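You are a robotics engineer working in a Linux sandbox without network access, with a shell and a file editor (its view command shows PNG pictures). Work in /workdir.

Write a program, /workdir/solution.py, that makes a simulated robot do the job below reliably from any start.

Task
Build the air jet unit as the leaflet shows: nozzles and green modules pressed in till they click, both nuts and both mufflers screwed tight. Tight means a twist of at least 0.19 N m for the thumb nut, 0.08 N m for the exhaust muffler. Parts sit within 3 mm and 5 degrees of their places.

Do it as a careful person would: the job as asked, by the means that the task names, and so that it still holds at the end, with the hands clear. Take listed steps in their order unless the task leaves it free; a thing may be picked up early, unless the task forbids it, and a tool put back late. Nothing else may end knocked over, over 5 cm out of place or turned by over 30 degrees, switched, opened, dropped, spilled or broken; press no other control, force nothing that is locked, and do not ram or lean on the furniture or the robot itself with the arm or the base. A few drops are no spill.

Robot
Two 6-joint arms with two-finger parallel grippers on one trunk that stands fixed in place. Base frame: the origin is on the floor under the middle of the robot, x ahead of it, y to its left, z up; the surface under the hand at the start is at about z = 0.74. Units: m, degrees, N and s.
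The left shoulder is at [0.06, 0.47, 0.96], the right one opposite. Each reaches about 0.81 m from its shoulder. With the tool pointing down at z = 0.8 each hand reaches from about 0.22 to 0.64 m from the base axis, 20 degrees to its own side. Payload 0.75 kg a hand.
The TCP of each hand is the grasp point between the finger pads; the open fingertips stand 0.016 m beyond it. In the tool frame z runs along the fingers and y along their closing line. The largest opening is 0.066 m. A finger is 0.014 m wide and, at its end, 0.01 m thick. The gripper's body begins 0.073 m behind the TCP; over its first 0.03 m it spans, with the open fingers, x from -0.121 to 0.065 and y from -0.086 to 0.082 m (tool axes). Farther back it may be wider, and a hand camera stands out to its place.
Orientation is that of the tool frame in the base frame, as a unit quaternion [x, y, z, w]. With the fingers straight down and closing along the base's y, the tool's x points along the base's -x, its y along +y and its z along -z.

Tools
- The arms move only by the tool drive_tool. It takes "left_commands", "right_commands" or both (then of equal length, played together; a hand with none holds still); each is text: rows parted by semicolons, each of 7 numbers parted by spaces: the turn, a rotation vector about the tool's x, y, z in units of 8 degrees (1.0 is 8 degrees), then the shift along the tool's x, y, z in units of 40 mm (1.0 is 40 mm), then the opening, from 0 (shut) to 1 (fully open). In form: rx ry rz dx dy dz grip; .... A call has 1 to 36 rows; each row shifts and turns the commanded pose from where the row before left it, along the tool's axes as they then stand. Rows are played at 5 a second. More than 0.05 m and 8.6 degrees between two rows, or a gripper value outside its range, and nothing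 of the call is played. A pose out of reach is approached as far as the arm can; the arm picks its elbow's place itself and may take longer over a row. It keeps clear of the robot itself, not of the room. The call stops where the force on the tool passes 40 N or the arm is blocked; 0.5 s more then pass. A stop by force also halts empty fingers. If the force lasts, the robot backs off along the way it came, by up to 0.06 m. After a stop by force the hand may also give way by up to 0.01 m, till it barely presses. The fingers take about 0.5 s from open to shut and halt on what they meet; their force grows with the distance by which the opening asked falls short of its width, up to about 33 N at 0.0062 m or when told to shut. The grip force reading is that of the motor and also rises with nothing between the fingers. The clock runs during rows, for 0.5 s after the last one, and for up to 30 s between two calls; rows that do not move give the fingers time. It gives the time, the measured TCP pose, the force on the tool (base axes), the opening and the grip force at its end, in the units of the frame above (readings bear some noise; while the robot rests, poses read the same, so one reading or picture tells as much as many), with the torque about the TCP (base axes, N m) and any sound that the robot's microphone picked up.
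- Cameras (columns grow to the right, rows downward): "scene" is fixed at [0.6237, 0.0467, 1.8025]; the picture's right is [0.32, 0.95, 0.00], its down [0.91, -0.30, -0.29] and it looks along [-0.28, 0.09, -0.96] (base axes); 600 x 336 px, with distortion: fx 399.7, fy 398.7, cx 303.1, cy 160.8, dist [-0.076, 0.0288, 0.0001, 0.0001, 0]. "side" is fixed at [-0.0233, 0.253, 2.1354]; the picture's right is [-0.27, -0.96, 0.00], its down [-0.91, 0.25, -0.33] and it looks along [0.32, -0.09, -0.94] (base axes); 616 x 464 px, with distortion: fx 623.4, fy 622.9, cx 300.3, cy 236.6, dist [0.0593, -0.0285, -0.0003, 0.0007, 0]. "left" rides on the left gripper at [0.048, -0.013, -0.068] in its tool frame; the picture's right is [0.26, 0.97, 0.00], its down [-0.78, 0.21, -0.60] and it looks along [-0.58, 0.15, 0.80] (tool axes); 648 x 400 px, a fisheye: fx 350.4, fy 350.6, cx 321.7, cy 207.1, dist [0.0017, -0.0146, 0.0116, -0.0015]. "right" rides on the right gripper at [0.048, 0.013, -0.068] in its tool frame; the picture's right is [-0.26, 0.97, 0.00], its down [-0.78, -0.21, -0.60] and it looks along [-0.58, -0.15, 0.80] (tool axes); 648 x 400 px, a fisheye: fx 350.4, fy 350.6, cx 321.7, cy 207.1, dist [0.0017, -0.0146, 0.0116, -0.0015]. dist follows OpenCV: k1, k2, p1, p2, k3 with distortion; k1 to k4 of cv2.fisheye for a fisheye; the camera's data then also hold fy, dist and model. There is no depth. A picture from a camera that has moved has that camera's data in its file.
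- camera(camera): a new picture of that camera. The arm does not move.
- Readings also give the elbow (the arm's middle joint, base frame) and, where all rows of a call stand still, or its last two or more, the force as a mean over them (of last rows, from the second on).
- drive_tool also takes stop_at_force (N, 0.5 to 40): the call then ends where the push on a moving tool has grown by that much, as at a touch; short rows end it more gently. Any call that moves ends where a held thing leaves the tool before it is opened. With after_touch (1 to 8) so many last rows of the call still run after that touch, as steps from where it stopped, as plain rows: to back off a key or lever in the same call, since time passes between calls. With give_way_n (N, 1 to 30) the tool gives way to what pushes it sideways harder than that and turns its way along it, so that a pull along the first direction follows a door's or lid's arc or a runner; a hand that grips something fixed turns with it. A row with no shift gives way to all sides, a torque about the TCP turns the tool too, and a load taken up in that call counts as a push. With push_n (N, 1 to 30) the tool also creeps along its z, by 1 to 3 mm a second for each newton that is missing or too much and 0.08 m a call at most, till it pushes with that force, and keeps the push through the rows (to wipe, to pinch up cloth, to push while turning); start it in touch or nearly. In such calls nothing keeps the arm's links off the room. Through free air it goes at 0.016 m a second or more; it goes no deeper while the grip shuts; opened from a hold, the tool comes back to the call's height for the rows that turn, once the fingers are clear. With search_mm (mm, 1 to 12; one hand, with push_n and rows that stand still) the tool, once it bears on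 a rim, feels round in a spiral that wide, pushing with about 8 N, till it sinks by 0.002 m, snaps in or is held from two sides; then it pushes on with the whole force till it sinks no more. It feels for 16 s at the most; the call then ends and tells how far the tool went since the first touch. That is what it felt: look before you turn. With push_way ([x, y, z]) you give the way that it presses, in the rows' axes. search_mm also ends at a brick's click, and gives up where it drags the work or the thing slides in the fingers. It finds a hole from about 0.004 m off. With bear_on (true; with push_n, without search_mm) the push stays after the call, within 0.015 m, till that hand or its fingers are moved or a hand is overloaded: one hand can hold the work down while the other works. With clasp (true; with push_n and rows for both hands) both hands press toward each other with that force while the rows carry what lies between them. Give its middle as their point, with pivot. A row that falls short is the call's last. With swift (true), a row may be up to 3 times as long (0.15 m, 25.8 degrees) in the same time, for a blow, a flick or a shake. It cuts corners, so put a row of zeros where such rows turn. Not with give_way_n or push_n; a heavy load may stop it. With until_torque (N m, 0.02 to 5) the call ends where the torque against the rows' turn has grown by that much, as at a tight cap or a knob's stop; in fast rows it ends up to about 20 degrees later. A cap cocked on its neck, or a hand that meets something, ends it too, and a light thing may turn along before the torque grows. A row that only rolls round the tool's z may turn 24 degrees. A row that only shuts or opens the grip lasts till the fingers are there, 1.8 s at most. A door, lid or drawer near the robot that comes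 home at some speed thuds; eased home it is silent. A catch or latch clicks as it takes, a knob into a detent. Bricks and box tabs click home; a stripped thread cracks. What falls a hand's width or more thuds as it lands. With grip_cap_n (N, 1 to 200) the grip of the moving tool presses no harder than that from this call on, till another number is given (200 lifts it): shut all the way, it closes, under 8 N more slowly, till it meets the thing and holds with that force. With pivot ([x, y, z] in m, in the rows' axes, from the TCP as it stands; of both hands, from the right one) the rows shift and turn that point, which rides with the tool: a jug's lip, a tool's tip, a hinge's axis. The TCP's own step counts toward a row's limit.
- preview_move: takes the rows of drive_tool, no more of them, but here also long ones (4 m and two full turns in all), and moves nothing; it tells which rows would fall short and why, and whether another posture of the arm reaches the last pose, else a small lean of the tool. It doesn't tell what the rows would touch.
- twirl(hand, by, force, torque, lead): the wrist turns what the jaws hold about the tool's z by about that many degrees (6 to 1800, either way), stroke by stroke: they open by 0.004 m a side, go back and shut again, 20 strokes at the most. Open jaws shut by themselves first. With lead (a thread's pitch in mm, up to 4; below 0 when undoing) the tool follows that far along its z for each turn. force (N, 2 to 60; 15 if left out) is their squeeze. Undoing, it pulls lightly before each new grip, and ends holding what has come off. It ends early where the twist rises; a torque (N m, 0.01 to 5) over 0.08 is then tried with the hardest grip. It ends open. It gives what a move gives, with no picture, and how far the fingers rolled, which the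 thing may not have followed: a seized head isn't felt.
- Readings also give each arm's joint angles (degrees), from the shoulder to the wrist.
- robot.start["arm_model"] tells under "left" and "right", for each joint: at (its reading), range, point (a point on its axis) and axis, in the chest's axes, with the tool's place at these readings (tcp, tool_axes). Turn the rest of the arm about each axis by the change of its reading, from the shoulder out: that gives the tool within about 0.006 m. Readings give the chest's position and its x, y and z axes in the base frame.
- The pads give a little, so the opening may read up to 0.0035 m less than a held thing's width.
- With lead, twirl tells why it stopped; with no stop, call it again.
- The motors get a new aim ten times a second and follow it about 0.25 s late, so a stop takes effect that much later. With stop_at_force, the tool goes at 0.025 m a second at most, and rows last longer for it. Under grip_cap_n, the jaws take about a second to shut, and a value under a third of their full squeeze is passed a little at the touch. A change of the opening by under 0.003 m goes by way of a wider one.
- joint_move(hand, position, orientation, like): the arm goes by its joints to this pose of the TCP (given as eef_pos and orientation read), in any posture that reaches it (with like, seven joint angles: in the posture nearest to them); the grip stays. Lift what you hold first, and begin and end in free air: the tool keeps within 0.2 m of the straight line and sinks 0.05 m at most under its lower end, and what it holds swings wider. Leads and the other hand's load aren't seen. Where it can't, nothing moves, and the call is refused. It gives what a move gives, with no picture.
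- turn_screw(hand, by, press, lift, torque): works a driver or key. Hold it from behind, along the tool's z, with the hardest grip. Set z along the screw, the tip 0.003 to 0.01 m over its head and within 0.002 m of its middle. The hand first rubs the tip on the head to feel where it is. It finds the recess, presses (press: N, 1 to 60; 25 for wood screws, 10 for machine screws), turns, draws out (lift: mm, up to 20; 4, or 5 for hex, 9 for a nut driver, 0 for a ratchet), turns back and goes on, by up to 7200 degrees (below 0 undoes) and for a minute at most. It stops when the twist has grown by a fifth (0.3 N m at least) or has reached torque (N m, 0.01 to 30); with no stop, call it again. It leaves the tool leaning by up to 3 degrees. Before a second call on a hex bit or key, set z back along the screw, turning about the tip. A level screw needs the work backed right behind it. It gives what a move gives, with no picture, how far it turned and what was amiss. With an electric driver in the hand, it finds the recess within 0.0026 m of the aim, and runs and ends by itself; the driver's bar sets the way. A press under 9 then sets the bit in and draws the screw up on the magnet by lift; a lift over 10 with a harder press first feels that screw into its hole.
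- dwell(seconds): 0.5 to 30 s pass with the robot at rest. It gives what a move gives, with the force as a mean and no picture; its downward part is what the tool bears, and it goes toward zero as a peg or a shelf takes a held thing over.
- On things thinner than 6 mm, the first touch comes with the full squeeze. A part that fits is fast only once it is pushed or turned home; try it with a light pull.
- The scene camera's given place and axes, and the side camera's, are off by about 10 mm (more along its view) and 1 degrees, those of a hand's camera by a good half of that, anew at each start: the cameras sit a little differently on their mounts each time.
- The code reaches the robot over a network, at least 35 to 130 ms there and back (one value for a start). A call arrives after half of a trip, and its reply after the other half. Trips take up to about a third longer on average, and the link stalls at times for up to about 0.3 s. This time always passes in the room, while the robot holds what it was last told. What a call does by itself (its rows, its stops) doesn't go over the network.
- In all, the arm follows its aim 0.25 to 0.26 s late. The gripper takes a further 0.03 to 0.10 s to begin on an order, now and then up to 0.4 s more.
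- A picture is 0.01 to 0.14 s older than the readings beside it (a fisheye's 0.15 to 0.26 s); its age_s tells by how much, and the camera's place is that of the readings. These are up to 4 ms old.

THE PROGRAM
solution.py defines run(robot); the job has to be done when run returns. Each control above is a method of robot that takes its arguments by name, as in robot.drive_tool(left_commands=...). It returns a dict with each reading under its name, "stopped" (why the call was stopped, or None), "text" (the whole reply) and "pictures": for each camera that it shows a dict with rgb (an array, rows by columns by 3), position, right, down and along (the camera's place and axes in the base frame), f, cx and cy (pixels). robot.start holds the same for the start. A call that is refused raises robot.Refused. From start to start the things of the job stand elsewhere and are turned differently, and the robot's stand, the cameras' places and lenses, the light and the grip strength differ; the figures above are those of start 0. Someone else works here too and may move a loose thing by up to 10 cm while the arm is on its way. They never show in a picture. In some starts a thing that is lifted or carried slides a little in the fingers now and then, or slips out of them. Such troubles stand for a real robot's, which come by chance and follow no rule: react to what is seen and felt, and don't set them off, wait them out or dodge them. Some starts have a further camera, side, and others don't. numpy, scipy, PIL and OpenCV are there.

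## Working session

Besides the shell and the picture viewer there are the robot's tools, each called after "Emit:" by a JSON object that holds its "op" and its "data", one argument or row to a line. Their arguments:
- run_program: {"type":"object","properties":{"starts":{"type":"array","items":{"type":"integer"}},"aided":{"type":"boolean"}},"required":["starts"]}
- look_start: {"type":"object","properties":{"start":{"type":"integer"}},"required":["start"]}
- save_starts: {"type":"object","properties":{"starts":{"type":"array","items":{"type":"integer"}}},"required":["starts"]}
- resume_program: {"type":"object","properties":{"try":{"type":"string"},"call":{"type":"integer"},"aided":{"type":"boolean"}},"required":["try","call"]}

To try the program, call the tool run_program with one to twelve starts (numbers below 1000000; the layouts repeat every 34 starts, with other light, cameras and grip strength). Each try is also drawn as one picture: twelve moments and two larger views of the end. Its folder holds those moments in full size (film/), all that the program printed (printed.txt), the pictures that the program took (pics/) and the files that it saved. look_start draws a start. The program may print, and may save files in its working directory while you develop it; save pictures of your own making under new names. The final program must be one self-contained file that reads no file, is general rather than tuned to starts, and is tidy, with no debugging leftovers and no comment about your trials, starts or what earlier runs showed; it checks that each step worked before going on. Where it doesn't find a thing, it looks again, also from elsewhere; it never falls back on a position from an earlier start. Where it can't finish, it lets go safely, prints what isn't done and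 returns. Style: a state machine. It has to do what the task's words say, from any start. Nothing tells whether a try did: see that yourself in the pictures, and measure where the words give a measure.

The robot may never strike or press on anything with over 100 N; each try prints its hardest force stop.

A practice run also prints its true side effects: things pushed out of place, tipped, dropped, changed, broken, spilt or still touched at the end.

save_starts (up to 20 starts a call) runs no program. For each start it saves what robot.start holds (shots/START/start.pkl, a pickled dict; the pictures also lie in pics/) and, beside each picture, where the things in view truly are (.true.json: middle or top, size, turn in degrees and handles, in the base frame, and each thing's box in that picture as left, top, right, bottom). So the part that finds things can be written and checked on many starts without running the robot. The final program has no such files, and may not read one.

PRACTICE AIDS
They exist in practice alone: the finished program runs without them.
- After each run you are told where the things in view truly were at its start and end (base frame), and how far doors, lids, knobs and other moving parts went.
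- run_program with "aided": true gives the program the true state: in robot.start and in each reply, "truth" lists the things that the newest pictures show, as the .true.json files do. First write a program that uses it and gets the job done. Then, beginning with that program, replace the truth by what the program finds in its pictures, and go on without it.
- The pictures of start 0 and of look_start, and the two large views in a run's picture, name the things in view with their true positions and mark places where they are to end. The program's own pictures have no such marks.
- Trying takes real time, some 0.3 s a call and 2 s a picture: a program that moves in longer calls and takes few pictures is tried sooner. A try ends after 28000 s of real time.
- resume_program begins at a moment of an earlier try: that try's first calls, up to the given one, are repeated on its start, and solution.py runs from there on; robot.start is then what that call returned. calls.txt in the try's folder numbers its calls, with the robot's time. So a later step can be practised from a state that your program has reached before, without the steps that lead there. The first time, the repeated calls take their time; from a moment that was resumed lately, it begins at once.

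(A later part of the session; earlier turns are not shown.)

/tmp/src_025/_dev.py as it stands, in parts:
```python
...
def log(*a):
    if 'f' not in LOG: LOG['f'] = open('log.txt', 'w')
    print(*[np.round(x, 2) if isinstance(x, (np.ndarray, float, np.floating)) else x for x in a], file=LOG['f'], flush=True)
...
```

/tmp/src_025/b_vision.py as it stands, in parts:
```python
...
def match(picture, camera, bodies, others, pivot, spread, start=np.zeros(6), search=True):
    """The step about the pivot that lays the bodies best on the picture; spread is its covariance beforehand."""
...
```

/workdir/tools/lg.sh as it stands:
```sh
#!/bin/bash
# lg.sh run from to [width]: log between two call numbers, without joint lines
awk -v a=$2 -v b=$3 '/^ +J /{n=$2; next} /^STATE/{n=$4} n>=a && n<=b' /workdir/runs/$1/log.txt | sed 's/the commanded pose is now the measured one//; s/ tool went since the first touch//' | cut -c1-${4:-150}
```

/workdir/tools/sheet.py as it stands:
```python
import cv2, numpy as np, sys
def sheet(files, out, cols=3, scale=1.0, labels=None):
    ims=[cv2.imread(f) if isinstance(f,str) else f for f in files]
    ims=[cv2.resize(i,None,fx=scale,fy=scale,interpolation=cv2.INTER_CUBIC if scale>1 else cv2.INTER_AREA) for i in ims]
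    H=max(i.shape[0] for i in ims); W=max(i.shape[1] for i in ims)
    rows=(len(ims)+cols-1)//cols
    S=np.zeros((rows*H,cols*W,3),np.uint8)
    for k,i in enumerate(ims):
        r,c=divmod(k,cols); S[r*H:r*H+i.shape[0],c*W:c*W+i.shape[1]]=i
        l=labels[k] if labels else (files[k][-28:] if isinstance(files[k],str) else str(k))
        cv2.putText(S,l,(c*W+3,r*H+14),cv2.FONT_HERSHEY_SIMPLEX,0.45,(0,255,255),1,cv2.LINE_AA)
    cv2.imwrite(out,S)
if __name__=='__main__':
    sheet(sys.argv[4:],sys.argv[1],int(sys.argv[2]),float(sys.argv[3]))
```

```bash
cd /workdir; tools/lg.sh 025_start86 975 1013 170 | grep -v "lower"; python3 tools/sheet.py /tmp/s.png 3 1.0 runs/025_start86/o120_p.jpg runs/025_start79/o144_p.jpg runs/025_start79/o145_p.jpg; cat src/g_arm.py
```

```text
     turn 4 14 True twist 0.19 [-1.2  0.1  4.6]
     turn 4 18 True twist 0.22 [-2.   1.3  1.4]
     turn 4 22 True twist 0.22 [-2.1  1.   1.2]
     turn 4 26 True twist 0.18 [ 0.8 -2.4  5.7]
     turn 4 30 True twist 0.2 [-0.8  1.9  1.4]
     turn 4 34 True twist 0.16 [ 0.3 -3.7  6.6]
     turn 4 38 True twist 0.23 [-1.1  1.3  1.6]
     turn 4 42 True twist 0.22 [-1.5 -1.3  3.2]
     turn 4 46 True twist 0.16 [-1.  -0.5  3.6]
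     turn 4 50 True twist 0.18 [-2.1 -0.4  5.6]
     turn 4 54 True twist 0.22 [-3.2  3.1  0. ]
     turn 4 58 True twist 0.21 [-2.3  0.2  4.7]
     turn 4 62 True twist 0.19 [-2.2 -0.3  5.1]
     turn 4 66 True twist 0.24 [-2.9  0.9  5.8]
     turn 4 70 True twist 0.19 [-2.6  1.8  3.3]
     turn 4 74 True twist 0.22 [-5.3  2.3  4.7]
     turn 4 78 True twist 0.21 [-4.1  2.   4.7]
     turn 4 82 True twist 0.23 [-4.2  0.5  8.5]
     turn 4 86 True twist 0.2 [-5.9  5.3  6. ]
     turn 4 90 True twist 0.16 [-7.7  7.1  6.2]
     turn 4 94 True twist 0.1 [-6.   4.4  8.7]
     turn 4 98 True twist 0.19 [-8.2  6.5  9.9]
     turn 4 102 True twist 0.15 [-8.1  9.5  7.2]
     turn 4 106 True twist 0.2 [-8.9  6.6 10.5]
     turn 4 110 True twist 0.19 [-6.7  6.6 11.7]
   STOP left [-0.6  1.2 -0.2] stopped in row 1 (left hand): the held thing left the tool; 
     turn 4 115.04 False twist -0.03 [-1.3 -0.1  0.5]
     turn 4 119.04 True twist 0.03 [-1.6  2.1  0. ]
     turn 4 123.04 True twist 0.01 [-3.   2.9 -0.1]
     turn 4 127.04 True twist 0.06 [-2.   2.2  0.4]
     turn 4 131.04 True twist 0.06 [-0.4  0.5  0.2]
     turn 4 135.04 True twist 0.04 [-0.5  2.7  0.8]
     turn 4 139.04 True twist 0.07 [ 0.6 -0.5  2.9]
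     turn 4 143.04 True twist 0.07 [-1.2  1.6  1.9]
     turn 4 147.04 True twist 0.1 [-1.2  2.4  3. ]
     turn 182.96 330.0 True twist 0.07 [-3.2  3.7 -0.7]
   stroke 330.0 0.24 turns 3.66 height 0
   settled 1 [-0.17  0.56 -0.94] [ 0.06  0.14 -0.08]
from f_world import *


# ---------------------------------------------------------------- an arm

JOINT_ERROR = np.array([2.0, 1.5, 1.5, 2.5, 3.0, 3.0]) * DEG
WANDER = np.full(6, 0.12 * DEG)
STILL = np.zeros(6)


def lag(joints, way):
    """How far each joint's command must lead it, against weight and friction, to move it that way."""
    out = (about(1, joints[1]) @ (UPPER_ARM + about(1, joints[2])[:, 0] * FOREARM))[0] - 0.45
    sag = np.array([0.0, -1.03 - 2.74 * out, -0.5, 0.0, -0.05, 0.0])
    friction = np.array([0.27, 0.70 + 1.32 * out, 0.47, 0.19, 0.15, 0.3])
    return (sag + friction * way) * DEG


class Arm:
    """One arm, driven by true poses: it allows for the joints' errors and for their friction."""

    def __init__(self, robot, belief, name):
        self.robot, self.belief, self.name, self.side = robot, belief, name, SIDES[name]
        start = robot.start
        self.shoulder = np.array(start["chest position"]) + np.array([0.06, 0.47 * self.side, 0]) @ start["chest axes"]
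        self.errors, self.wander = belief.add(JOINT_ERROR), belief.add(WANDER)
        self.joints, self.load, self.grip = None, None, 1.0
        self.bias, self.stopped, self.snapped, self.failed_at = np.zeros(6), None, False, []
        self.note(start)
        self.aim = self.read
        self.mount = nominal_mount(self.side)
        self.given_mount = inv(self.read) @ Picture(start["pictures"][name]).given

    def note(self, reply):
        """Takes in the readings of a reply."""
        self.reply = reply
        self.read = pose(reply[self.name + "_eef_pos"], Rotation.from_quat(reply[self.name + "_orientation"]).as_matrix())
        self.width = reply[self.name + "_width"]
        self.twist = -float(np.array(reply[self.name + "_wrist_torque"]) @ self.read[:3, 2])
        self.force = np.array(reply[self.name + "_contact_force"])
        self.snapped |= any("heard" in line and ("snap" in line or "click" in line) for line in reply["text"].splitlines())
        joints = inverse(self.shoulder, self.read)
        if self.joints is not None:
            self.belief.fade(self.wander, WANDER, math.exp(-0.05 - norm(joints - self.joints) / (15 * DEG)))
        self.joints = joints
        return reply

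    def offsets(self, mean=None):
        mean = self.belief.mean if mean is None else mean
        return mean[self.errors] + mean[self.wander]

    def tool(self, mean=None):
        """Where the tool truly is."""
        return forward(self.shoulder, self.joints + self.offsets(mean))

    def camera(self, mean=None):
        return self.tool(mean) @ self.mount

    def shoot(self):
        picture = Picture(self.robot.camera(camera=self.name)["pictures"][self.name])
        self.joints = inverse(self.shoulder, picture.given @ inv(self.given_mount))
        shot(self, picture)  # DEV
        return picture

    def drive(self, steps, **options):
        """Plays steps of the commanded pose at the present opening; False if they were cut short."""
        for k in range(0, len(steps), 36):
            rows = ";".join(row(step, self.grip) for step in steps[k:k + 36])
            reply = self.note(self.robot.drive_tool(**{self.name + "_commands": rows}, **options))
            for step in steps[k:k + 36]:
                self.aim = self.aim @ nudge(step)
            log("      J", self.robot.n, self.name[0], len(steps), self.joints / DEG, (inverse(self.shoulder, self.aim) - self.joints) / DEG, self.width / MM)  # DEV
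            self.stopped = reply["stopped"]
            cut = bool(self.stopped) or "out of reach" in reply["text"]
            if cut or "push_n" in options:
                log("   STOP", self.name, self.force, extra(reply))  # DEV
                self.relax()
            if self.load and self.width < 4 * MM:
                raise Setback("the %s has left the fingers" % self.load.kind.name)
            if cut:
                return False
        return True

    def command(self, joints, way):
        """The pose to command so that the joints, moving that way, come to these angles."""
        return forward(self.shoulder, joints + lag(joints, way) + self.bias)

    def relax(self):
        """Commands the pose that the arm is in; after a stop or a push the commanded pose is not known."""
        self.aim = self.command(self.joints, 0)
        self.restate()

    def restate(self):
        """Commands the aim outright: over many rows the commanded pose strays from their sum."""
        try:
            self.note(self.robot.joint_move(hand=self.name, like=self.reply[self.name + "_joint angles"],
                                            position=self.aim[:3, 3].tolist(),
                                            orientation=Rotation.from_matrix(self.aim[:3, :3]).as_quat().tolist()))
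            log("      J", self.robot.n, self.name[0], 0, self.joints / DEG, (inverse(self.shoulder, self.aim) - self.joints) / DEG, self.width / MM)  # DEV
        except self.robot.Refused as why:
            log("   restate refused", why)  # DEV
            self.drive([STILL] * 2)

    def play(self, course, ways, rest=0, free=True, **options):
        """Drives the joints along a course of angles, each led by what it needs to move its way."""
        aim, steps = self.aim, []
        for joints, way in zip(course, ways):
            end = self.command(joints, way)
            step = step_of(inv(aim) @ end)
            if norm(step[:3]) > 0.049 or norm(step[3:]) > 8.5 * DEG:
                steps.append(step / 2)
                step = step_of(inv(aim @ nudge(step / 2)) @ end)
            aim = end
            steps.append(step)
        if not self.drive(steps + [STILL] * rest, **options):
            return False
        if len(steps) > 10 and free:
            self.restate()
        if free:
            short = (course[-1] - self.joints) * (np.abs(ways[-1]) == 1)
            self.bias = np.clip(self.bias + 0.45 * short, -1.5 * DEG, 1.5 * DEG)
        return True

    def go(self, *targets, stride=0.035, **options):
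        """Moves the tool in straight lines through true poses."""
        offsets, start, course = self.offsets(), self.tool(), [self.joints]
        for target in targets:
            turn = np.abs(inverse(self.shoulder, target) - inverse(self.shoulder, start))
            count = max(1, math.ceil(norm((target - start)[:3, 3]) / stride),
                        math.ceil(max(norm(spin_vector(inv(start) @ target)), abs(turn[5]) - abs(turn[0])) / (7.5 * DEG)))
            poses = [glide(self.shoulder, start, target, (k + 1) / count) for k in range(count)]
            course += [inverse(self.shoulder, within_reach(self.shoulder, T)) - offsets for T in poses]
            start = target
        ways, way = [], np.zeros(6)
        for move in np.diff(course, axis=0):
            way = np.where(np.abs(move) > 0.05 * DEG, np.sign(move), way)
            ways.append(way)
        return self.play(course, ways[:1] + ways, **options)

    def move(self, *targets, **options):
        """Goes through free air."""
        if not self.go(*targets, **options):
            raise Hindered("the %s hand was stopped on its way" % self.name)

    def miss(self, target, point=(0, 0, 0)):
        """How far a point of the tool, and the tool's attitude, are from a target, in the base frame."""
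        tool = self.tool()
        return np.r_[apply(target, point) - apply(tool, point), spin_vector(target @ inv(tool))]

    def settle(self, target, point=(0, 0, 0), within=(0.8, 1.5, 0.7), tries=5):
        """Creeps to a true pose till it misses by less than so many mm sideways, mm upward and degrees of roll.

        The stiff big joints go first; the last millimetres are left to the wrist.
        """
        target = within_reach(self.shoulder, target)
        for k in range(tries + 1):
            miss = self.miss(target, point)
            short = inverse(self.shoulder, target) - self.offsets() - self.joints
            wrist_miss = wrist_of(target) - wrist_of(self.tool())
            coarse = norm(wrist_miss[:2]) > 3 * MM or abs(miss[2]) > within[1] * MM
            if not coarse and norm(miss[:2]) < within[0] * MM and abs(miss[5]) < within[2] * DEG:
                log("   settled", k, miss[:3] / MM, miss[3:] / DEG)  # DEV
                return True
            if k == tries:
                log("   unsettled", miss[:3] / MM, miss[3:] / DEG)  # DEV
                return False
            if coarse:
                way = np.where(np.abs(short) > 0.08 * DEG, np.sign(short), 0)
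            else:
                tool, joints = self.tool(), self.joints + self.offsets()
                turned = [forward(self.shoulder, joints + np.eye(6)[j] * 1e-5) for j in (3, 4, 5)]
                slope = np.array([[*(apply(T, point) - apply(tool, point))[:2], spin_vector(T @ inv(tool))[2]] for T in turned])
                short = np.r_[0, 0, 0, np.linalg.solve(slope.T * 1e5, miss[[0, 1, 5]])]
                way = np.r_[0, 0.6, 0, np.where(np.abs(short[3:]) > 0.05 * DEG, np.sign(short[3:]), 0)]
            if not self.play([self.joints + short], [way], rest=1):
                return False

    def set_opening(self, width):
        """The opening, in mm, that the next rows ask for."""
        self.grip = float(np.clip(width * MM / FULL_OPENING, 0, 1))

    def open_to(self, width):
        self.load = None
        self.set_opening(width)
        self.drive([STILL] * 2)

    def shut_on(self, width, **options):
        """Shuts the fingers; True if they hold something of that width."""
        self.set_opening(0)
        self.drive([STILL], **options)
        log("   shut", self.width / MM, self.reply[self.name + "_finger_force"], self.force)  # DEV
        return width - 4.5 < self.width / MM < width + 2.5

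    def load_at(self):
        return self.tool() @ self.load.at

    def shades(self):
        """The bodies on this hand that hide others from its camera."""
        fingers = Body(finger_shades(self.width), self.tool())
        return [fingers, Body(self.load.kind.solids, self.load_at())] if self.load else [fingers]
```

View /tmp/s.png

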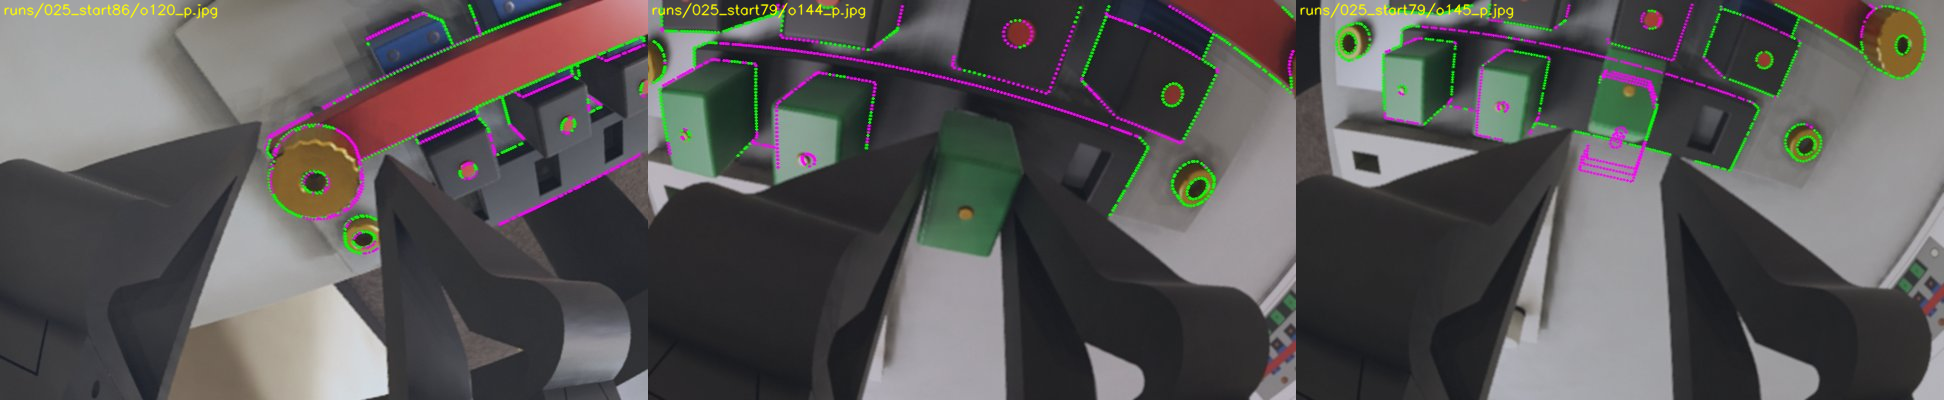

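```bash
cd /workdir; python3 - <<'E'
import re,glob,numpy as np
for kind in ('muffler','nut'):
  print(kind); free=[]
  for r in sorted(glob.glob('runs/025_*')+glob.glob('runs/022_*')):
    L=open(r+'/log.txt').read().split('\n'); cur=None; tw=[]
    for l in L:
        if l.startswith('STATE'): cur=l.split()[-1]; act=l.split()[-2]
        m=re.match(r' +turn (\S+) (\S+) (\w+) twist (\S+) \[(.*)\]',l)
        if m and cur==kind: tw.append((float(m[2]),float(m[4]),np.hypot(*np.array(m[5].split(),float)[:2])))
        if l.startswith('   stroke ') and cur==kind:
            a=np.array(tw); tw=[]
            if a[:,1].max()>0.13: 
                if kind=='muffler' or len(a)>5: print(' ',r[9:],act,l.split()[4],len(a),' '.join('%d'%(100*x) for x in a[-16:,1]),'| F',a[:,2].max().round())
            else: free+=list(a[:,1])
  print(np.percentile(free,[1,50,90,99,100]))
E
```

```text
muffler
  start45 tighten 2.88 6 2 5 1 0 9 15 | F 13.0
  start45 tighten 3.18 10 13 13 13 15 12 18 17 21 17 26 | F 9.0
  start45 tighten 2.72 8 3 8 19 20 21 21 25 26 | F 3.0
  start49 tighten 2.67 9 4 11 15 14 20 23 22 22 28 | F 7.0
  start49 tighten 2.67 7 5 9 17 23 20 23 32 | F 1.0
  start50 tighten 2.69 9 8 7 19 21 20 23 24 25 26 | F 3.0
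  start50 tighten 2.62 16 11 4 19 18 16 19 24 23 23 25 25 24 24 22 23 27 | F 4.0
  start54 tighten 2.67 8 8 -4 14 17 16 19 24 28 | F 4.0
  start54 tighten 2.77 4 17 20 20 26 | F 3.0
  start55 tighten 2.75 17 -2 13 16 18 21 21 18 20 21 21 20 18 19 23 20 19 | F 3.0
  start55 tighten 2.8 3 24 19 26 | F 3.0
  start55 tighten 2.54 6 3 4 18 16 18 28 | F 3.0
  start57 tighten 2.65 9 8 10 15 16 15 19 19 21 27 | F 3.0
  start57 tighten 2.66 9 8 -3 16 19 18 20 19 23 28 | F 2.0
  start58 tighten 2.75 3 8 -1 18 | F 2.0
  start58 tighten 2.78 1 28 | F 1.0
  start58 tighten 2.4 4 0 0 21 25 | F 2.0
  start66 tighten 2.62 5 7 -10 12 16 25 | F 4.0
  start66 tighten 2.63 7 5 12 14 12 18 18 25 | F 3.0
  start100 tighten 2.67 10 6 5 12 19 21 18 24 24 23 25 | F 2.0
  start100 tighten 2.61 5 6 10 15 14 27 | F 4.0
  start68 tighten 2.64 6 9 -5 15 21 21 27 | F 2.0
  start68 tighten 2.82 5 17 24 17 20 26 | F 4.0
  start69 tighten 2.65 8 8 10 12 17 19 21 21 25 | F 2.0
  start69 tighten 2.7 13 8 -2 16 16 20 22 20 24 24 25 23 21 30 | F 2.0
  start80 tighten 3.54 5 14 -8 20 22 27 | F 3.0
  start80 tighten 2.71 2 8 21 | F 3.0
  start80 tighten 2.78 5 22 23 19 23 28 | F 2.0
  start83 tighten 2.67 8 9 9 17 18 16 19 24 28 | F 5.0
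  start83 tighten 2.61 5 9 -10 19 24 26 | F 2.0
  start85 tighten 2.59 6 4 -3 21 25 21 28 | F 2.0
  start85 tighten 2.63 6 8 1 6 21 21 28 | F 4.0
  start86 tighten 2.74 3 5 -5 16 | F 4.0
  start86 tighten 3.66 36 16 10 19 15 20 19 -3 3 1 6 6 4 7 7 10 7 | F 12.0
  start86 tighten 0.12 9 20 18 24 24 22 23 19 23 26 | F 3.0
  start86 tighten 2.69 14 9 1 15 21 21 23 21 22 25 22 25 16 17 26 | F 4.0
  start97 tighten 2.64 7 5 -8 13 22 20 20 25 | F 6.0
  start97 tighten 2.63 7 5 14 14 13 18 23 27 | F 3.0
[-0.04  0.06  0.1   0.13  0.13]
nut
  start45 tighten 6.03 11 9 7 6 8 13 16 21 24 28 28 32 | F 9.0
  start45 tighten 0.91 13 9 4 25 27 27 27 27 31 33 31 28 30 34 | F 3.0
  start45 tighten 1.02 8 28 31 33 31 35 28 35 40 | F 3.0
  start49 tighten 1.08 6 5 3 3 9 8 15 | F 14.0
  start49 tighten 2.17 6 6 9 4 5 11 15 | F 11.0
  start49 tighten 4.33 6 7 14 6 4 11 5 | F 14.0
  start49 tighten 6.1 12 15 13 9 20 25 30 25 21 18 17 30 36 | F 11.0
  start50 tighten 1.06 13 33 28 26 31 28 34 31 15 22 11 20 27 37 | F 2.0
  start54 tighten 5.75 6 3 -5 21 28 35 38 | F 2.0
  start54 tighten 1.03 10 28 28 27 32 31 32 31 31 33 37 | F 2.0
  start54 tighten 0.08 6 34 28 24 16 22 38 | F 3.0
  start55 tighten 1.07 6 8 -3 33 33 33 37 | F 2.0
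  start55 tighten 0.14 10 9 8 28 28 26 17 13 14 27 39 | F 4.0
  start57 tighten 5.87 10 14 -8 35 35 27 23 13 10 25 40 | F 4.0
  start58 tighten 0.92 81 30 27 27 28 30 28 28 25 27 32 34 34 31 32 30 33 | F 3.0
  start58 tighten 0.08 6 28 24 12 19 32 47 | F 3.0
  start66 tighten 5.78 7 8 19 25 28 31 35 40 | F 5.0
  start100 tighten 0.86 76 23 27 30 28 31 31 31 32 28 33 35 35 33 35 36 37 | F 4.0
  start68 tighten 1.04 11 19 16 20 28 26 32 33 32 35 31 37 | F 3.0
  start68 tighten 0.08 6 27 20 22 15 28 39 | F 1.0
  start69 tighten 5.71 6 6 13 26 23 34 36 | F 3.0
  start69 tighten 1.08 14 30 24 28 30 35 34 32 33 30 33 35 33 35 40 | F 3.0
  start74 tighten 1.02 9 31 28 20 15 14 28 32 28 38 | F 6.0
  start74 tighten 0.09 7 34 26 21 14 8 28 38 | F 2.0
  start79 tighten 4.03 7 7 7 8 15 7 7 5 | F 11.0
  start79 tighten 5.87 14 11 18 19 24 25 32 28 25 17 13 12 31 36 37 | F 14.0
  start79 tighten 0.99 6 30 33 35 32 36 39 | F 3.0
  start79 tighten 0.15 7 13 23 18 13 11 17 36 | F 8.0
  start80 tighten 5.81 10 12 -4 36 31 26 21 18 6 18 37 | F 4.0
  start80 tighten 0.92 9 12 -3 33 28 30 28 34 34 32 | F 3.0
  start80 tighten 0.23 17 8 33 27 20 20 12 21 35 30 26 21 20 12 17 30 38 | F 10.0
  start83 tighten 0.37 16 16 12 11 12 16 11 11 10 11 8 13 10 7 9 8 3 | F 11.0
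  start83 tighten 5.99 6 6 8 11 4 2 16 | F 11.0
  start83 tighten 6.12 10 17 11 15 22 25 28 25 33 35 37 | F 11.0
  start83 tighten 1.0 7 26 33 32 26 28 34 37 | F 2.0
  start83 tighten 0.38 28 24 13 13 18 27 5 2 2 2 7 1 4 4 7 6 2 | F 11.0
  start83 tighten 0.75 29 4 9 18 25 19 -5 0 3 5 5 7 5 5 4 3 6 | F 12.0
  start85 tighten 5.74 8 8 0 19 23 28 33 32 39 | F 2.0
  start85 tighten 0.89 79 28 27 27 24 25 27 27 27 24 27 33 27 28 24 32 23 | F 5.0
  start85 tighten 1.06 13 32 28 28 30 32 32 33 34 33 33 35 35 36 | F 3.0
  start86 tighten 5.76 9 8 13 18 22 26 31 28 35 42 | F 6.0
  start86 tighten 0.91 6 8 -1 30 28 30 33 | F 2.0
  start86 tighten 0.08 6 30 22 10 14 23 36 | F 8.0
  start95 down 0.35 6 1 -2 5 -3 0 21 | F 9.0
  start95 down 0.69 6 6 -4 6 -4 7 21 | F 10.0
  start95 down 1.04 6 12 -3 -4 -3 10 22 | F 9.0
  start95 down 1.39 6 9 3 0 0 8 22 | F 9.0
  start95 down 1.74 6 0 8 5 3 12 24 | F 9.0
  start95 down 2.08 14 16 4 5 8 6 7 12 8 13 9 6 16 19 13 | F 11.0
  start95 down 2.43 6 10 2 1 -3 15 25 | F 9.0
  start95 down 2.78 6 -1 -5 1 -4 5 21 | F 10.0
  start95 down 3.13 6 1 -2 -2 3 4 16 | F 10.0
  start95 down 3.81 8 1 4 2 7 21 17 24 28 | F 12.0
  start95 down 4.51 6 0 6 7 -2 7 17 | F 11.0
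  start95 tighten 6.14 18 34 26 22 20 12 12 21 27 28 24 21 18 13 10 24 36 | F 4.0
  start95 tighten 0.35 6 5 5 -4 2 1 14 | F 11.0
  start95 tighten 0.69 19 14 9 8 7 5 12 13 8 15 11 20 18 31 14 28 31 | F 11.0
  start95 tighten 1.03 29 22 15 18 10 17 13 22 22 23 23 22 25 35 25 31 26 | F 11.0
  start95 tighten 0.9 48 31 25 23 20 12 21 28 36 22 28 15 6 12 23 35 31 | F 4.0
  start95 tighten 1.63 32 35 27 23 16 11 7 18 31 27 22 18 20 9 9 28 37 | F 4.0
  start97 tighten 6.03 6 11 14 28 34 31 37 | F 11.0
  start97 tighten 1.01 8 18 10 12 27 28 32 27 37 | F 2.0
  start97 tighten 0.39 34 27 25 18 15 15 10 19 28 28 24 22 21 12 15 9 22 | F 12.0
  start97 tighten 0.8 29 9 10 3 -5 0 0 1 5 1 3 -1 3 -1 0 4 8 | F 13.0
  start97 tighten 0.39 34 30 24 23 18 10 11 22 30 33 25 22 14 12 8 15 26 | F 13.0
  start97 tighten 0.12 9 27 26 24 23 18 12 9 27 37 | F 12.0
[-0.01  0.06  0.1   0.12  0.13]
```

```bash
cd /workdir; tools/lg.sh 025_start97 425 560 130 | grep -v "sighted\|fallen \|pic \|obs man" | head -130
```

```text
   rubbed 3.26 [-6.2  3.9  0.7]
   lower -1.24 2.05 [-0.7  1.   3.2]
   lower -3 -0.35 [-1.2  1.4  3.5]
   lower -4.5 -0.46 [-3.3  3.5  6.4]
   load bar 0.8 126 [0.42 0.21 0.73] [-0.65 -0.04 -0.81] 
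   load bar 0.79 111 [-0.1   0.42 -2.09] [-0.71 -0.31 -0.74] slid
   load bar 0.56 129 [0.23 0.2  0.21] [-0.55 -0.82 -0.63] slid
   load bar 1.0 143 [0.06 0.11 0.54] [-0.38 -2.32 -0.27] slid
   load bar 1.0 144 [ 0.23 -0.09  3.37] [-0.7  -2.93 -0.08] slid
   load bar 0.51 113 [-0.66  0.57 -5.34] [-0.64 -0.41 -0.74] slid
   load bar 0.61 126 [0.09 0.19 0.8 ] [-0.82 -3.58 -0.87] slid
   load bar 1.0 144 [0.2  0.12 0.01] [-0.15  0.82 -0.08] slid
   load bar 0.37 111 [0.21 0.28 1.53] [-1.55 -4.42 -1.98] slid
   load bar 0.62 132 [ 0.27  0.03 -0.73] [0.25 4.6  0.46] slid
   sunk [ 0.51 -0.14  0.1   0.52 -0.1   0.23]
STATE release call 431 t 763.6 fit bar
STATE review call 433 t 768.3 fit bar
   part bar 0.99 176 [ 0.05 -0.19  0.51] [-0.02 -0.18  0.24]
STATE choose call 434 t 768.3 fit nut
   pick 0.1 left tilt 0.0 across 26 [572.28 343.17 761.  ]
STATE approach call 434 t 768.3 fit nut
   obs nut 0.94 89 [-1.41 -0.36 -2.35] [ 0.06  0.29 -0.64]
STATE grip call 437 t 773.5 fit nut
   settled 2 [ 0.45 -0.32  1.03] [-0.12 -0.2   0.05]
   shut 25.1 21.8 [ 1.9 -0.1 -0.1]
STATE lift call 441 t 778.8 fit nut
SETBACK call 442 lift the nut has left the fingers
STATE recover call 442 t 780.9 fit nut
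STATE retrieve call 444 t 784.3 fit nut
STATE choose call 449 t 791.6 fit nut
   pick 4.45 left tilt 130.0 across 26 [605.67 392.86 756.95]
STATE approach call 449 t 791.6 fit nut
   obs nut 0.61 63 [-2.88  0.42 -1.78] [ 0.02  0.29 -0.37]
STATE grip call 452 t 809.6 fit nut
   settled 1 [ 0.54  0.25 -0.3 ] [0.01 0.08 0.08]
   shut 24.5 22.3 [-4.8 -0.9  1.7]
STATE lift call 456 t 814.6 fit nut
   load nut 0.63 42 [ 1.01 -0.1   0.12] [-0.14 -0.84  0.33] 
   load nut 0.51 37 [-0.31  0.1  -0.52] [-0.19 -0.07  0.11] slid
   load nut 0.71 51 [-2.66 -0.13 -0.66] [-0.13 -0.67  0.25] slid
   load nut 0.58 38 [ 4.59 -0.    1.22] [-0.18 -1.    0.26] slid
   load nut 0.63 43 [ 1.79 -0.26  2.25] [-0.05 -0.22  0.2 ] slid
   load nut 0.51 38 [-1.74  0.24 -1.04] [-0.35  0.16 -0.05] slid
   load nut 0.57 41 [ 0.65 -0.2   1.05] [ 0.12 -1.33  0.05] slid
   load nut 0.57 40 [ 1.03 -0.06  0.27] [-0.06  1.53  0.2 ] slid
   load nut 0.49 33 [ 1.41  0.2  -0.2 ] [-0.06 -0.4  -0.13] slid
   load nut 0.46 36 [ 1.54  0.25 -0.51] [-0.37  1.46  0.11] slid
STATE carry call 458 t 816.8 fit nut
   drop 3.72 [364.   426.93 752.75] False
STATE set_down call 458 t 816.8 fit nut
   load nut 0.64 52 [ 2.96 -0.    3.42] [ 0.03  0.93 -0.04] 
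   load nut 0.65 52 [2.41 0.09 0.79] [-0.06  0.24 -0.02] slid
   load nut 0.61 49 [-0.43 -0.1   1.72] [ 0.01 -1.09  0.01] slid
   load nut 0.0 0 [ 0. -0.  0.] [-0.  0.  0.] slid
   load nut 0.54 45 [ 4.49 -0.08  3.33] [-0.15  0.19  0.15] slid
   load nut 0.65 51 [ 1.96  0.28 -1.49] [-0.56 -1.03  0.18] slid
   load nut 0.7 45 [ 3.39 -0.15  1.96] [ 0.17 -3.85 -0.13] slid
   load nut 0.56 45 [ 3.26 -0.01  2.78] [-0.04  1.78  0.09] slid
   load nut 0.37 24 [3.15 0.08 0.8 ] [ 0.    0.1  -0.07] slid
   load nut 0.47 38 [ 4.13 -0.06  1.11] [-0.01  1.72  0.08] slid
   settled 1 [-0.71 -0.24 -1.35] [-0.27  0.16  0.12]
   lower 0.85 0.88 [-2.4 -0.4  1.8]
   lower -3 -0.33 [-4.   1.4  6.6]
   obs nut 0.79 53 [0.25 0.04 0.06] [ 0.   -0.02 -0.17]
STATE choose call 468 t 837.1 fit nut
   pick 2.27 left tilt 48.0 across 26 [355.08 408.82 758.7 ]
STATE approach call 468 t 837.1 fit nut
   obs nut 0.86 69 [ 3.29 -3.99  0.73] [-0.26 -0.37 -0.05]
STATE grip call 471 t 848.2 fit nut
   settled 1 [ 0.51 -0.71  0.43] [ 0.05 -0.12 -0.37]
   shut 24.2 22.1 [ 1.5 -1.5 -0.1]
STATE lift call 474 t 852.4 fit nut
   load nut 0.57 44 [-1.52  0.06 -0.21] [-0.03 -0.07 -0.02] 
   load nut 0.7 56 [-1.95  0.05 -1.81] [-0.14 -2.78  0.07] slid
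   load nut 0.22 17 [-0.67 -0.   -0.43] [ 0.04 -0.36 -0.05] slid
   load nut 0.58 45 [2.22 0.05 0.3 ] [-0.06 -0.24  0.01] slid
   load nut 0.55 41 [ 0.52 -0.11  0.81] [ 0.13  0.07 -0.08] slid
   load nut 0.22 16 [-1.23  0.06 -0.96] [-0.22 -0.79  0.12] slid
   load nut 0.73 45 [-1.28  0.02 -1.36] [ 0.02 -2.28 -0.02] slid
   load nut 0.64 49 [-1.17  0.03  0.42] [-0.11  1.44  0.06] slid
   load nut 0.52 31 [-2.02 -0.08 -2.24] [ 0.23  1.79 -0.28] slid
   load nut 0.56 41 [-1.3   0.18  1.71] [-0.17  4.09  0.02] slid
STATE carry call 476 t 854.6 fit nut
   slid [ 3.84  0.14  1.55  0.36 -2.87  0.04]
   drop 1.62 [600. 260. 740.] False
STATE set_down call 476 t 854.6 fit nut
   load nut 0.71 53 [ 0.14  0.13 -0.58] [-0.26  0.42  0.08] 
   settled 2 [-0.64 -0.33 -0.04] [-0.56  0.7   0.06]
   lower -0.46 -0.14 [-4.7  1.4  0.3]
   lower -3 -1.88 [-3.9  0.6  2.8]
   obs nut 0.97 98 [-0.21  2.92 -2.08] [0.1  0.22 0.45]
STATE choose call 487 t 870.6 fit nut
   pick 0.1 left tilt 0.0 across 26 [601.19 261.45 761.  ]
STATE approach call 487 t 870.6 fit nut
   obs nut 0.95 89 [-0.87  1.11 -1.36] [0.08 0.18 0.88]
STATE grip call 490 t 876.3 fit nut
   settled 1 [ 0.74  0.56 -0.68] [ 0.03 -0.31 -0.06]
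   shut 24.6 21.5 [-8.4  3.   1. ]
STATE lift call 494 t 881.4 fit nut
   load nut 0.98 78 [-0.44  0.08  0.76] [-0.2  -0.15  0.07] 
STATE carry call 496 t 883.6 fit nut
   drop 0.1 [465.41 255.9  795.1 ] True
STATE align call 496 t 883.6 fit nut
   load nut 0.94 65 [-0.21  0.03  0.52] [-0.16  0.07  0.04] 
   settled 5 [0.08 0.47 0.98] [ 0.08 -0.35  0.14]
   load nut 0.97 69 [-0.12  0.02  0.37] [-0.1   0.07  0.04] 
   aligned [-0.54  0.2   0.79  0.18 -0.3   0.22]
STATE sink call 506 t 893.6 fit nut
   lower 9.21 11.76 [-3.3  1.8  5. ]
   lower 4.71 11.5 [-2.5  1.6 10.9]
   STOP left [-7.   1.5 11.6] the left: [-0.0019, -0.0003, -0.0001]
   pressed 7 11.46
   lower 6.96 11.33 [-0.3  0.4  8.5]
   STOP left [ 1.2 -1.1  3.8] the left: [0.0082, 0.0041, -0.0057] | stopped in row 3 (left hand): it sank and bears again, or is h
   pressed 7 5.71
   lower 2.8 5.67 [-0.1 -0.2  6.6]
   load nut 0.91 62 [-0.54  0.05  0.64] [-0.2   1.43  0.06] 
   sunk [11.64  4.42  5.71 -0.71  0.38 -1.7 ]
SETBACK call 515 sink the nut did not go into its seat
STATE recover call 515 t 931.7 fit nut
STATE carry call 516 t 934.0 fit nut
   drop 0.1 [464.23 255.98 795.1 ] True
STATE align call 516 t 934.0 fit nut
   load nut 0.96 68 [-0.55  0.05  0.64] [-0.23  1.53  0.07] 
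   settled 0 [-0.39  0.39 -0.72] [ 0.11  0.34 -0.15]
   load nut 0.96 68 [-0.48  0.05  0.47] [-0.24  1.77  0.06] 
   aligned [-0.03  0.08 -0.28  0.02  0.02 -0.05]
STATE sink call 521 t 938.5 fit nut
   lower 10.28 9.74 [ 0.8 -0.6  1.5]
   lower 5.78 5.52 [-3.3  1.9  5.3]
```

```bash
cd /workdir; tools/lg.sh 025_start97 528 580 130 | grep -v "sighted\|fallen \|obs man\|slid$" | head -60; echo ......; tools/lg.sh 025_start97 880 1000 150 | grep -v "   turn\|slid$" | head -70; echo .....;  tools/lg.sh 025_start95 455 480 130 | grep -v "sighted\|fallen \|obs man\|slid$"
```

```text
STATE review call 528 t 947.9 fit nut
   pic 114 call 529 left
   part nut 0.95 89 [-0.09 -0.12 -1.26] [ 0.1  -0.1  -0.17]
STATE choose call 529 t 947.9 fit nut
   pick 2.46 left tilt 42.0 across 26 [636.55  70.57 761.57]
STATE approach call 529 t 947.9 fit nut
   pic 115 call 532 left
   obs nut 0.95 101 [-3.01 -0.13 -2.18] [0.11 0.22 2.57]
STATE grip call 532 t 956.2 fit nut
   settled 1 [-0.54 -0.93  0.18] [ 0.64 -0.02 -0.22]
   shut 24.9 21.9 [0.5 0.  0.8]
STATE lift call 535 t 960.2 fit nut
   pic 116 call 537 left
   load nut 0.86 66 [-1.58  0.09 -0.81] [-0.18 -0.86  0.1 ] 
STATE carry call 537 t 962.4 fit nut
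   drop 1.84 [340. -60. 740.] False
STATE set_down call 537 t 962.4 fit nut
   pic 117 call 540 left
   load nut 0.36 28 [-1.37  0.09 -0.63] [-0.2  -1.54  0.09] 
   settled 3 [ 0.84 -0.16 -0.22] [ 0.57 -0.22  0.07]
   lower -0.28 2.94 [-0.9  1.2  1.5]
   lower -3 2.27 [-3.3  5.5  4.1]
   lower -4.5 2.42 [-3.1  4.3  5.2]
   pic 118 call 550 left
   obs nut 0.22 23 [ 1.61  2.23 -2.56] [0.24 0.11 0.23]
   obs nut 0.21 21 [ 1.83  3.46 -1.83] [0.18 0.1  8.16]
SETBACK call 550 set_down the nut did not stay where it was put
STATE recover call 550 t 981.5 fit nut
STATE retrieve call 551 t 984.2 fit nut
   pic 119 call 556 right
   pic 120 call 559 right
STATE choose call 559 t 998.4 fit nut
   pick 0.33 left tilt 6.0 across 26 [347.34 -60.4  761.69]
STATE approach call 559 t 998.4 fit nut
   pic 121 call 564 left
   obs nut 0.96 90 [-2.11 -2.6   1.25] [-0.16 -0.05 -0.87]
STATE grip call 564 t 1010.9 fit nut
   settled 1 [ 0.73 -0.71  0.96] [-0.09 -0.34 -0.26]
   shut 24.9 22.0 [ 3.9 -5.6  2.3]
STATE lift call 568 t 1016.2 fit nut
   pic 122 call 570 left
   load nut 0.91 71 [-1.44  0.04 -1.25] [ 0.02 -0.19  0.03] 
STATE carry call 570 t 1018.3 fit nut
   slid [ 2.35  0.07  2.74  0.26 -0.38 -0.29]
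   drop 0.27 [494.47  48.14 795.1 ] True
STATE align call 570 t 1018.3 fit nut
   pic 123 call 573 left
   load nut 0.9 66 [-1.33  0.06 -1.34] [ 0.09 -0.17  0.  ] 
   settled 2 [-0.2  -0.83 -0.57] [-0.6   0.34  0.11]
   pic 124 call 578 left
   load nut 0.93 68 [-1.53  0.1  -1.08] [ 0.02 -0.21 -0.01] 
   aligned [ 0.05 -0.83 -0.07 -0.56  0.41  0.25]
STATE sink call 578 t 1026.9 fit nut
   lower 10.07 11.24 [-2.7  2.9  2.9]
   lower 5.57 5.76 [ 2.7 -0.8  4.3]
......
   stroke 142 0.33 turns 0.39 height 0
   settled 2 [ 0.18  0.24 -0.42] [-0.16 -0.1  -0.2 ]
   shut 24.7 21.9 [ 0.6 -1.3 -0.2]
   STOP left [ 2.4 -1.3  3.3] stopped in row 6 (left hand): the held thing left the tool; 
   stroke 145.0 0.31 turns 0.8 height 0
   pic 138 call 930 left
   obs manifold 0.72 390 [0.95 1.93 0.4 ] [ 0.04 -0.3  -0.01]
   part nut 0.18 19 [ 0.07 -0.32  0.33] [0.24 0.02 0.05]
   part nut 0.16 13 [-0.14 -0.38  0.76] [ 0.1   0.23 -0.  ]
   part nut 0.14 12 [-0.73 -0.18 -2.35] [-0.09 -0.65  0.01]
SETBACK call 930 screw the nut is not down in its seat
STATE recover call 930 t 1570.2 tighten nut
STATE choose call 931 t 1572.5 tighten nut
STATE screw call 931 t 1572.5 tighten nut
   strokes left 12.0 250 395
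   pic 139 call 934 left
   obs manifold 0.95 796 [-0.77 -0.62 -1.39] [0.01 0.22 0.03]
   pic 140 call 936 left
   obs manifold 0.96 768 [ 0.21 -1.14  1.27] [-0.31 -0.02  0.08]
   settled 4 [ 0.32 -0.22  0.15] [-0.22  0.02  0.1 ]
   shut 24.7 22.1 [-6.   7.7  0.5]
   stroke 142 0.36 turns 0.39 height 0
self.drive(steps + [STILL] * rest, **options):
           ~~~~~~~~~~^^^^^^^^^^^^^^^^^^^^^^^^^^^^^^^^^^^
  File "solution.py", line 770, in drive
    reply = self.note(self.robot.drive_tool(**{self.name + "_commands": rows}, **options))
                      ~~~~~~~~~~~~~~~~~~~~~^^^^^^^^^^^^^^^^^^^^^^^^^^^^^^^^^^^^^^^^^^^^^^
  File "solution.py", line 34, in call
    r = f(**k); s.n += 1; s.t = r.get('t', s.t); s.truth = r.get('truth', s.truth)
    return self._answer()
           ~~~~~~~~~~~~^^
Refused: row 1 steps farther than a row can; nothing moved

SETBACK call 977 screw row 1 steps farther than a row can; nothing moved
STATE recover call 977 t 1626.4 tighten nut
STATE choose call 978 t 1628.5 tighten nut
STATE screw call 978 t 1628.5 tighten nut
   strokes left 12.0 250 395
   pic 141 call 980 left
   obs manifold 0.95 795 [-1.47 -0.99  0.46] [-0.16  0.05 -0.47]
   pic 142 call 982 left
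   obs manifold 0.93 630 [-1.39  0.2   0.35] [-0.11  0.14 -0.29]
   unsettled [0.04 1.45 1.57] [ 0.66 -0.3   0.23]
   shut 24.6 21.8 [ 0.6 -2.1  1.6]
   stroke 42 0.37 turns 0.12 height 0
   pic 143 call 999 left
   obs manifold 0.92 883 [-0.68  0.37  0.55] [ 0.12 -0.14 -0.12]
   part nut 0.92 90 [ 0.04 -0.29 -0.03] [-0.07 -0.02 -0.07]
STATE choose call 999 t 1650.6 fit module
   pick 1.07 right tilt 6.0 across 28 [490.35 -44.83 779.64]
STATE approach call 999 t 1650.6 fit module
.....
STATE grip call 455 t 828.5 fit nut
   unsettled [-1.4   1.16 -3.67] [-0.01  0.5   0.31]
   shut 25.1 21.1 [-3.6  2.3  9.7]
STATE lift call 463 t 838.0 fit nut
   pic 99 call 465 left
   load nut 0.89 79 [ 0.25  0.06 -1.51] [-0.08 -0.19  0.03] 
STATE carry call 465 t 840.2 fit nut
   drop 1.62 [340. -20. 740.] False
STATE set_down call 465 t 840.2 fit nut
   pic 100 call 468 left
   load nut 0.58 52 [ 0.58  0.1  -0.99] [-0.38 -1.02  0.27] 
   settled 0 [0.16 0.09 0.26] [-0.14 -0.18 -0.29]
   lower -0.76 1.53 [-2.1  1.8  2.4]
   lower -3 1.67 [-2.4  3.8  5.7]
   pic 101 call 474 left
   obs nut 0.44 36 [-0.91  0.75  0.69] [-0.04 -0.03 -0.11]
   obs nut 0.17 13 [-0.17  6.45 -0.93] [0.1  0.06 2.17]
SETBACK call 474 set_down the nut did not stay where it was put
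STATE recover call 474 t 857.3 fit nut
STATE retrieve call 475 t 860.0 fit nut
   pic 102 call 480 right
   obs tray 1.0 305 [ 0.11 -0.11  0.07] [ 0.   -0.05  0.35]
```

```bash
cd /workdir; python3 tools/sheet.py /tmp/s.png 3 1.0 runs/025_start97/o117_p.jpg runs/025_start97/o118_p.jpg runs/025_start97/o138_p.jpg runs/025_start95/o100_p.jpg runs/025_start95/o101_p.jpg runs/025_start97/o143_p.jpg; tools/lg.sh 025_start97 935 978 150 | grep  "   turn" | tail -36 | awk '{printf "%s ",$6}'; awk '/^ +J /{n=$2} n>=972 && n<=977' runs/025_start97/log.txt | cut -c1-150 | head -20
```

```text
0.31 0.3 0.26 0.2 0.17 0.18 0.13 0.27 0.34 0.3 0.28 0.23 0.21 0.18 0.14 0.1 0.26 0.36 0.3 0.24 0.23 0.18 0.1 0.11 0.22 0.3 0.33 0.25 0.22 0.14 0.12 0.08 0.15 0.26       J 972 l 2 [-42.61  66.27 -64.7   -6.54  85.21  42.39] [-0.03 -1.47 -0.51 -0.25  0.26  0.71] 25.2
     turn 4 130 True twist 0.12 [-5.2  4.1 -5.6]
      J 973 l 2 [-42.55  66.7  -65.65  -6.77  85.97  46.54] [-0.01 -2.79  0.9  -0.11 -0.58  0.29] 25.0
     turn 4 134 True twist 0.08 [ 2.8 -2.4 -8.2]
      J 974 l 2 [-42.52  66.35 -64.92  -6.65  85.59  50.5 ] [ 0.02 -2.48  0.18 -0.44  0.11  0.5 ] 24.7
     turn 4 138 True twist 0.15 [ 9.5 -8.2 -3.4]
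      J 975 l 2 [-42.45  66.64 -65.55  -6.93  86.5   54.16] [-0.02 -2.77  0.81 -0.04 -0.84  0.78] 24.7
     turn 4 142 True twist 0.26 [ -2.1   1.3 -10.5]
      J 976 l 2 [-42.47  66.54 -65.24  -6.84  86.2   54.57] [ 0.01 -2.66  0.5  -0.13 -0.54  0.37] 35.6
   stroke 142 0.36 turns 0.39 height 0
      J 977 l 25 [-45.64  66.8  -66.19   1.59  86.28 -90.63] [-0.37 -1.1   0.51  0.31 -0.86 -0.64] 35.6
self.drive(steps + [STILL] * rest, **options):
           ~~~~~~~~~~^^^^^^^^^^^^^^^^^^^^^^^^^^^^^^^^^^^
  File "solution.py", line 770, in drive
    reply = self.note(self.robot.drive_tool(**{self.name + "_commands": rows}, **options))
                      ~~~~~~~~~~~~~~~~~~~~~^^^^^^^^^^^^^^^^^^^^^^^^^^^^^^^^^^^^^^^^^^^^^^
  File "solution.py", line 34, in call
    r = f(**k); s.n += 1; s.t = r.get('t', s.t); s.truth = r.get('truth', s.truth)
    return self._answer()
```

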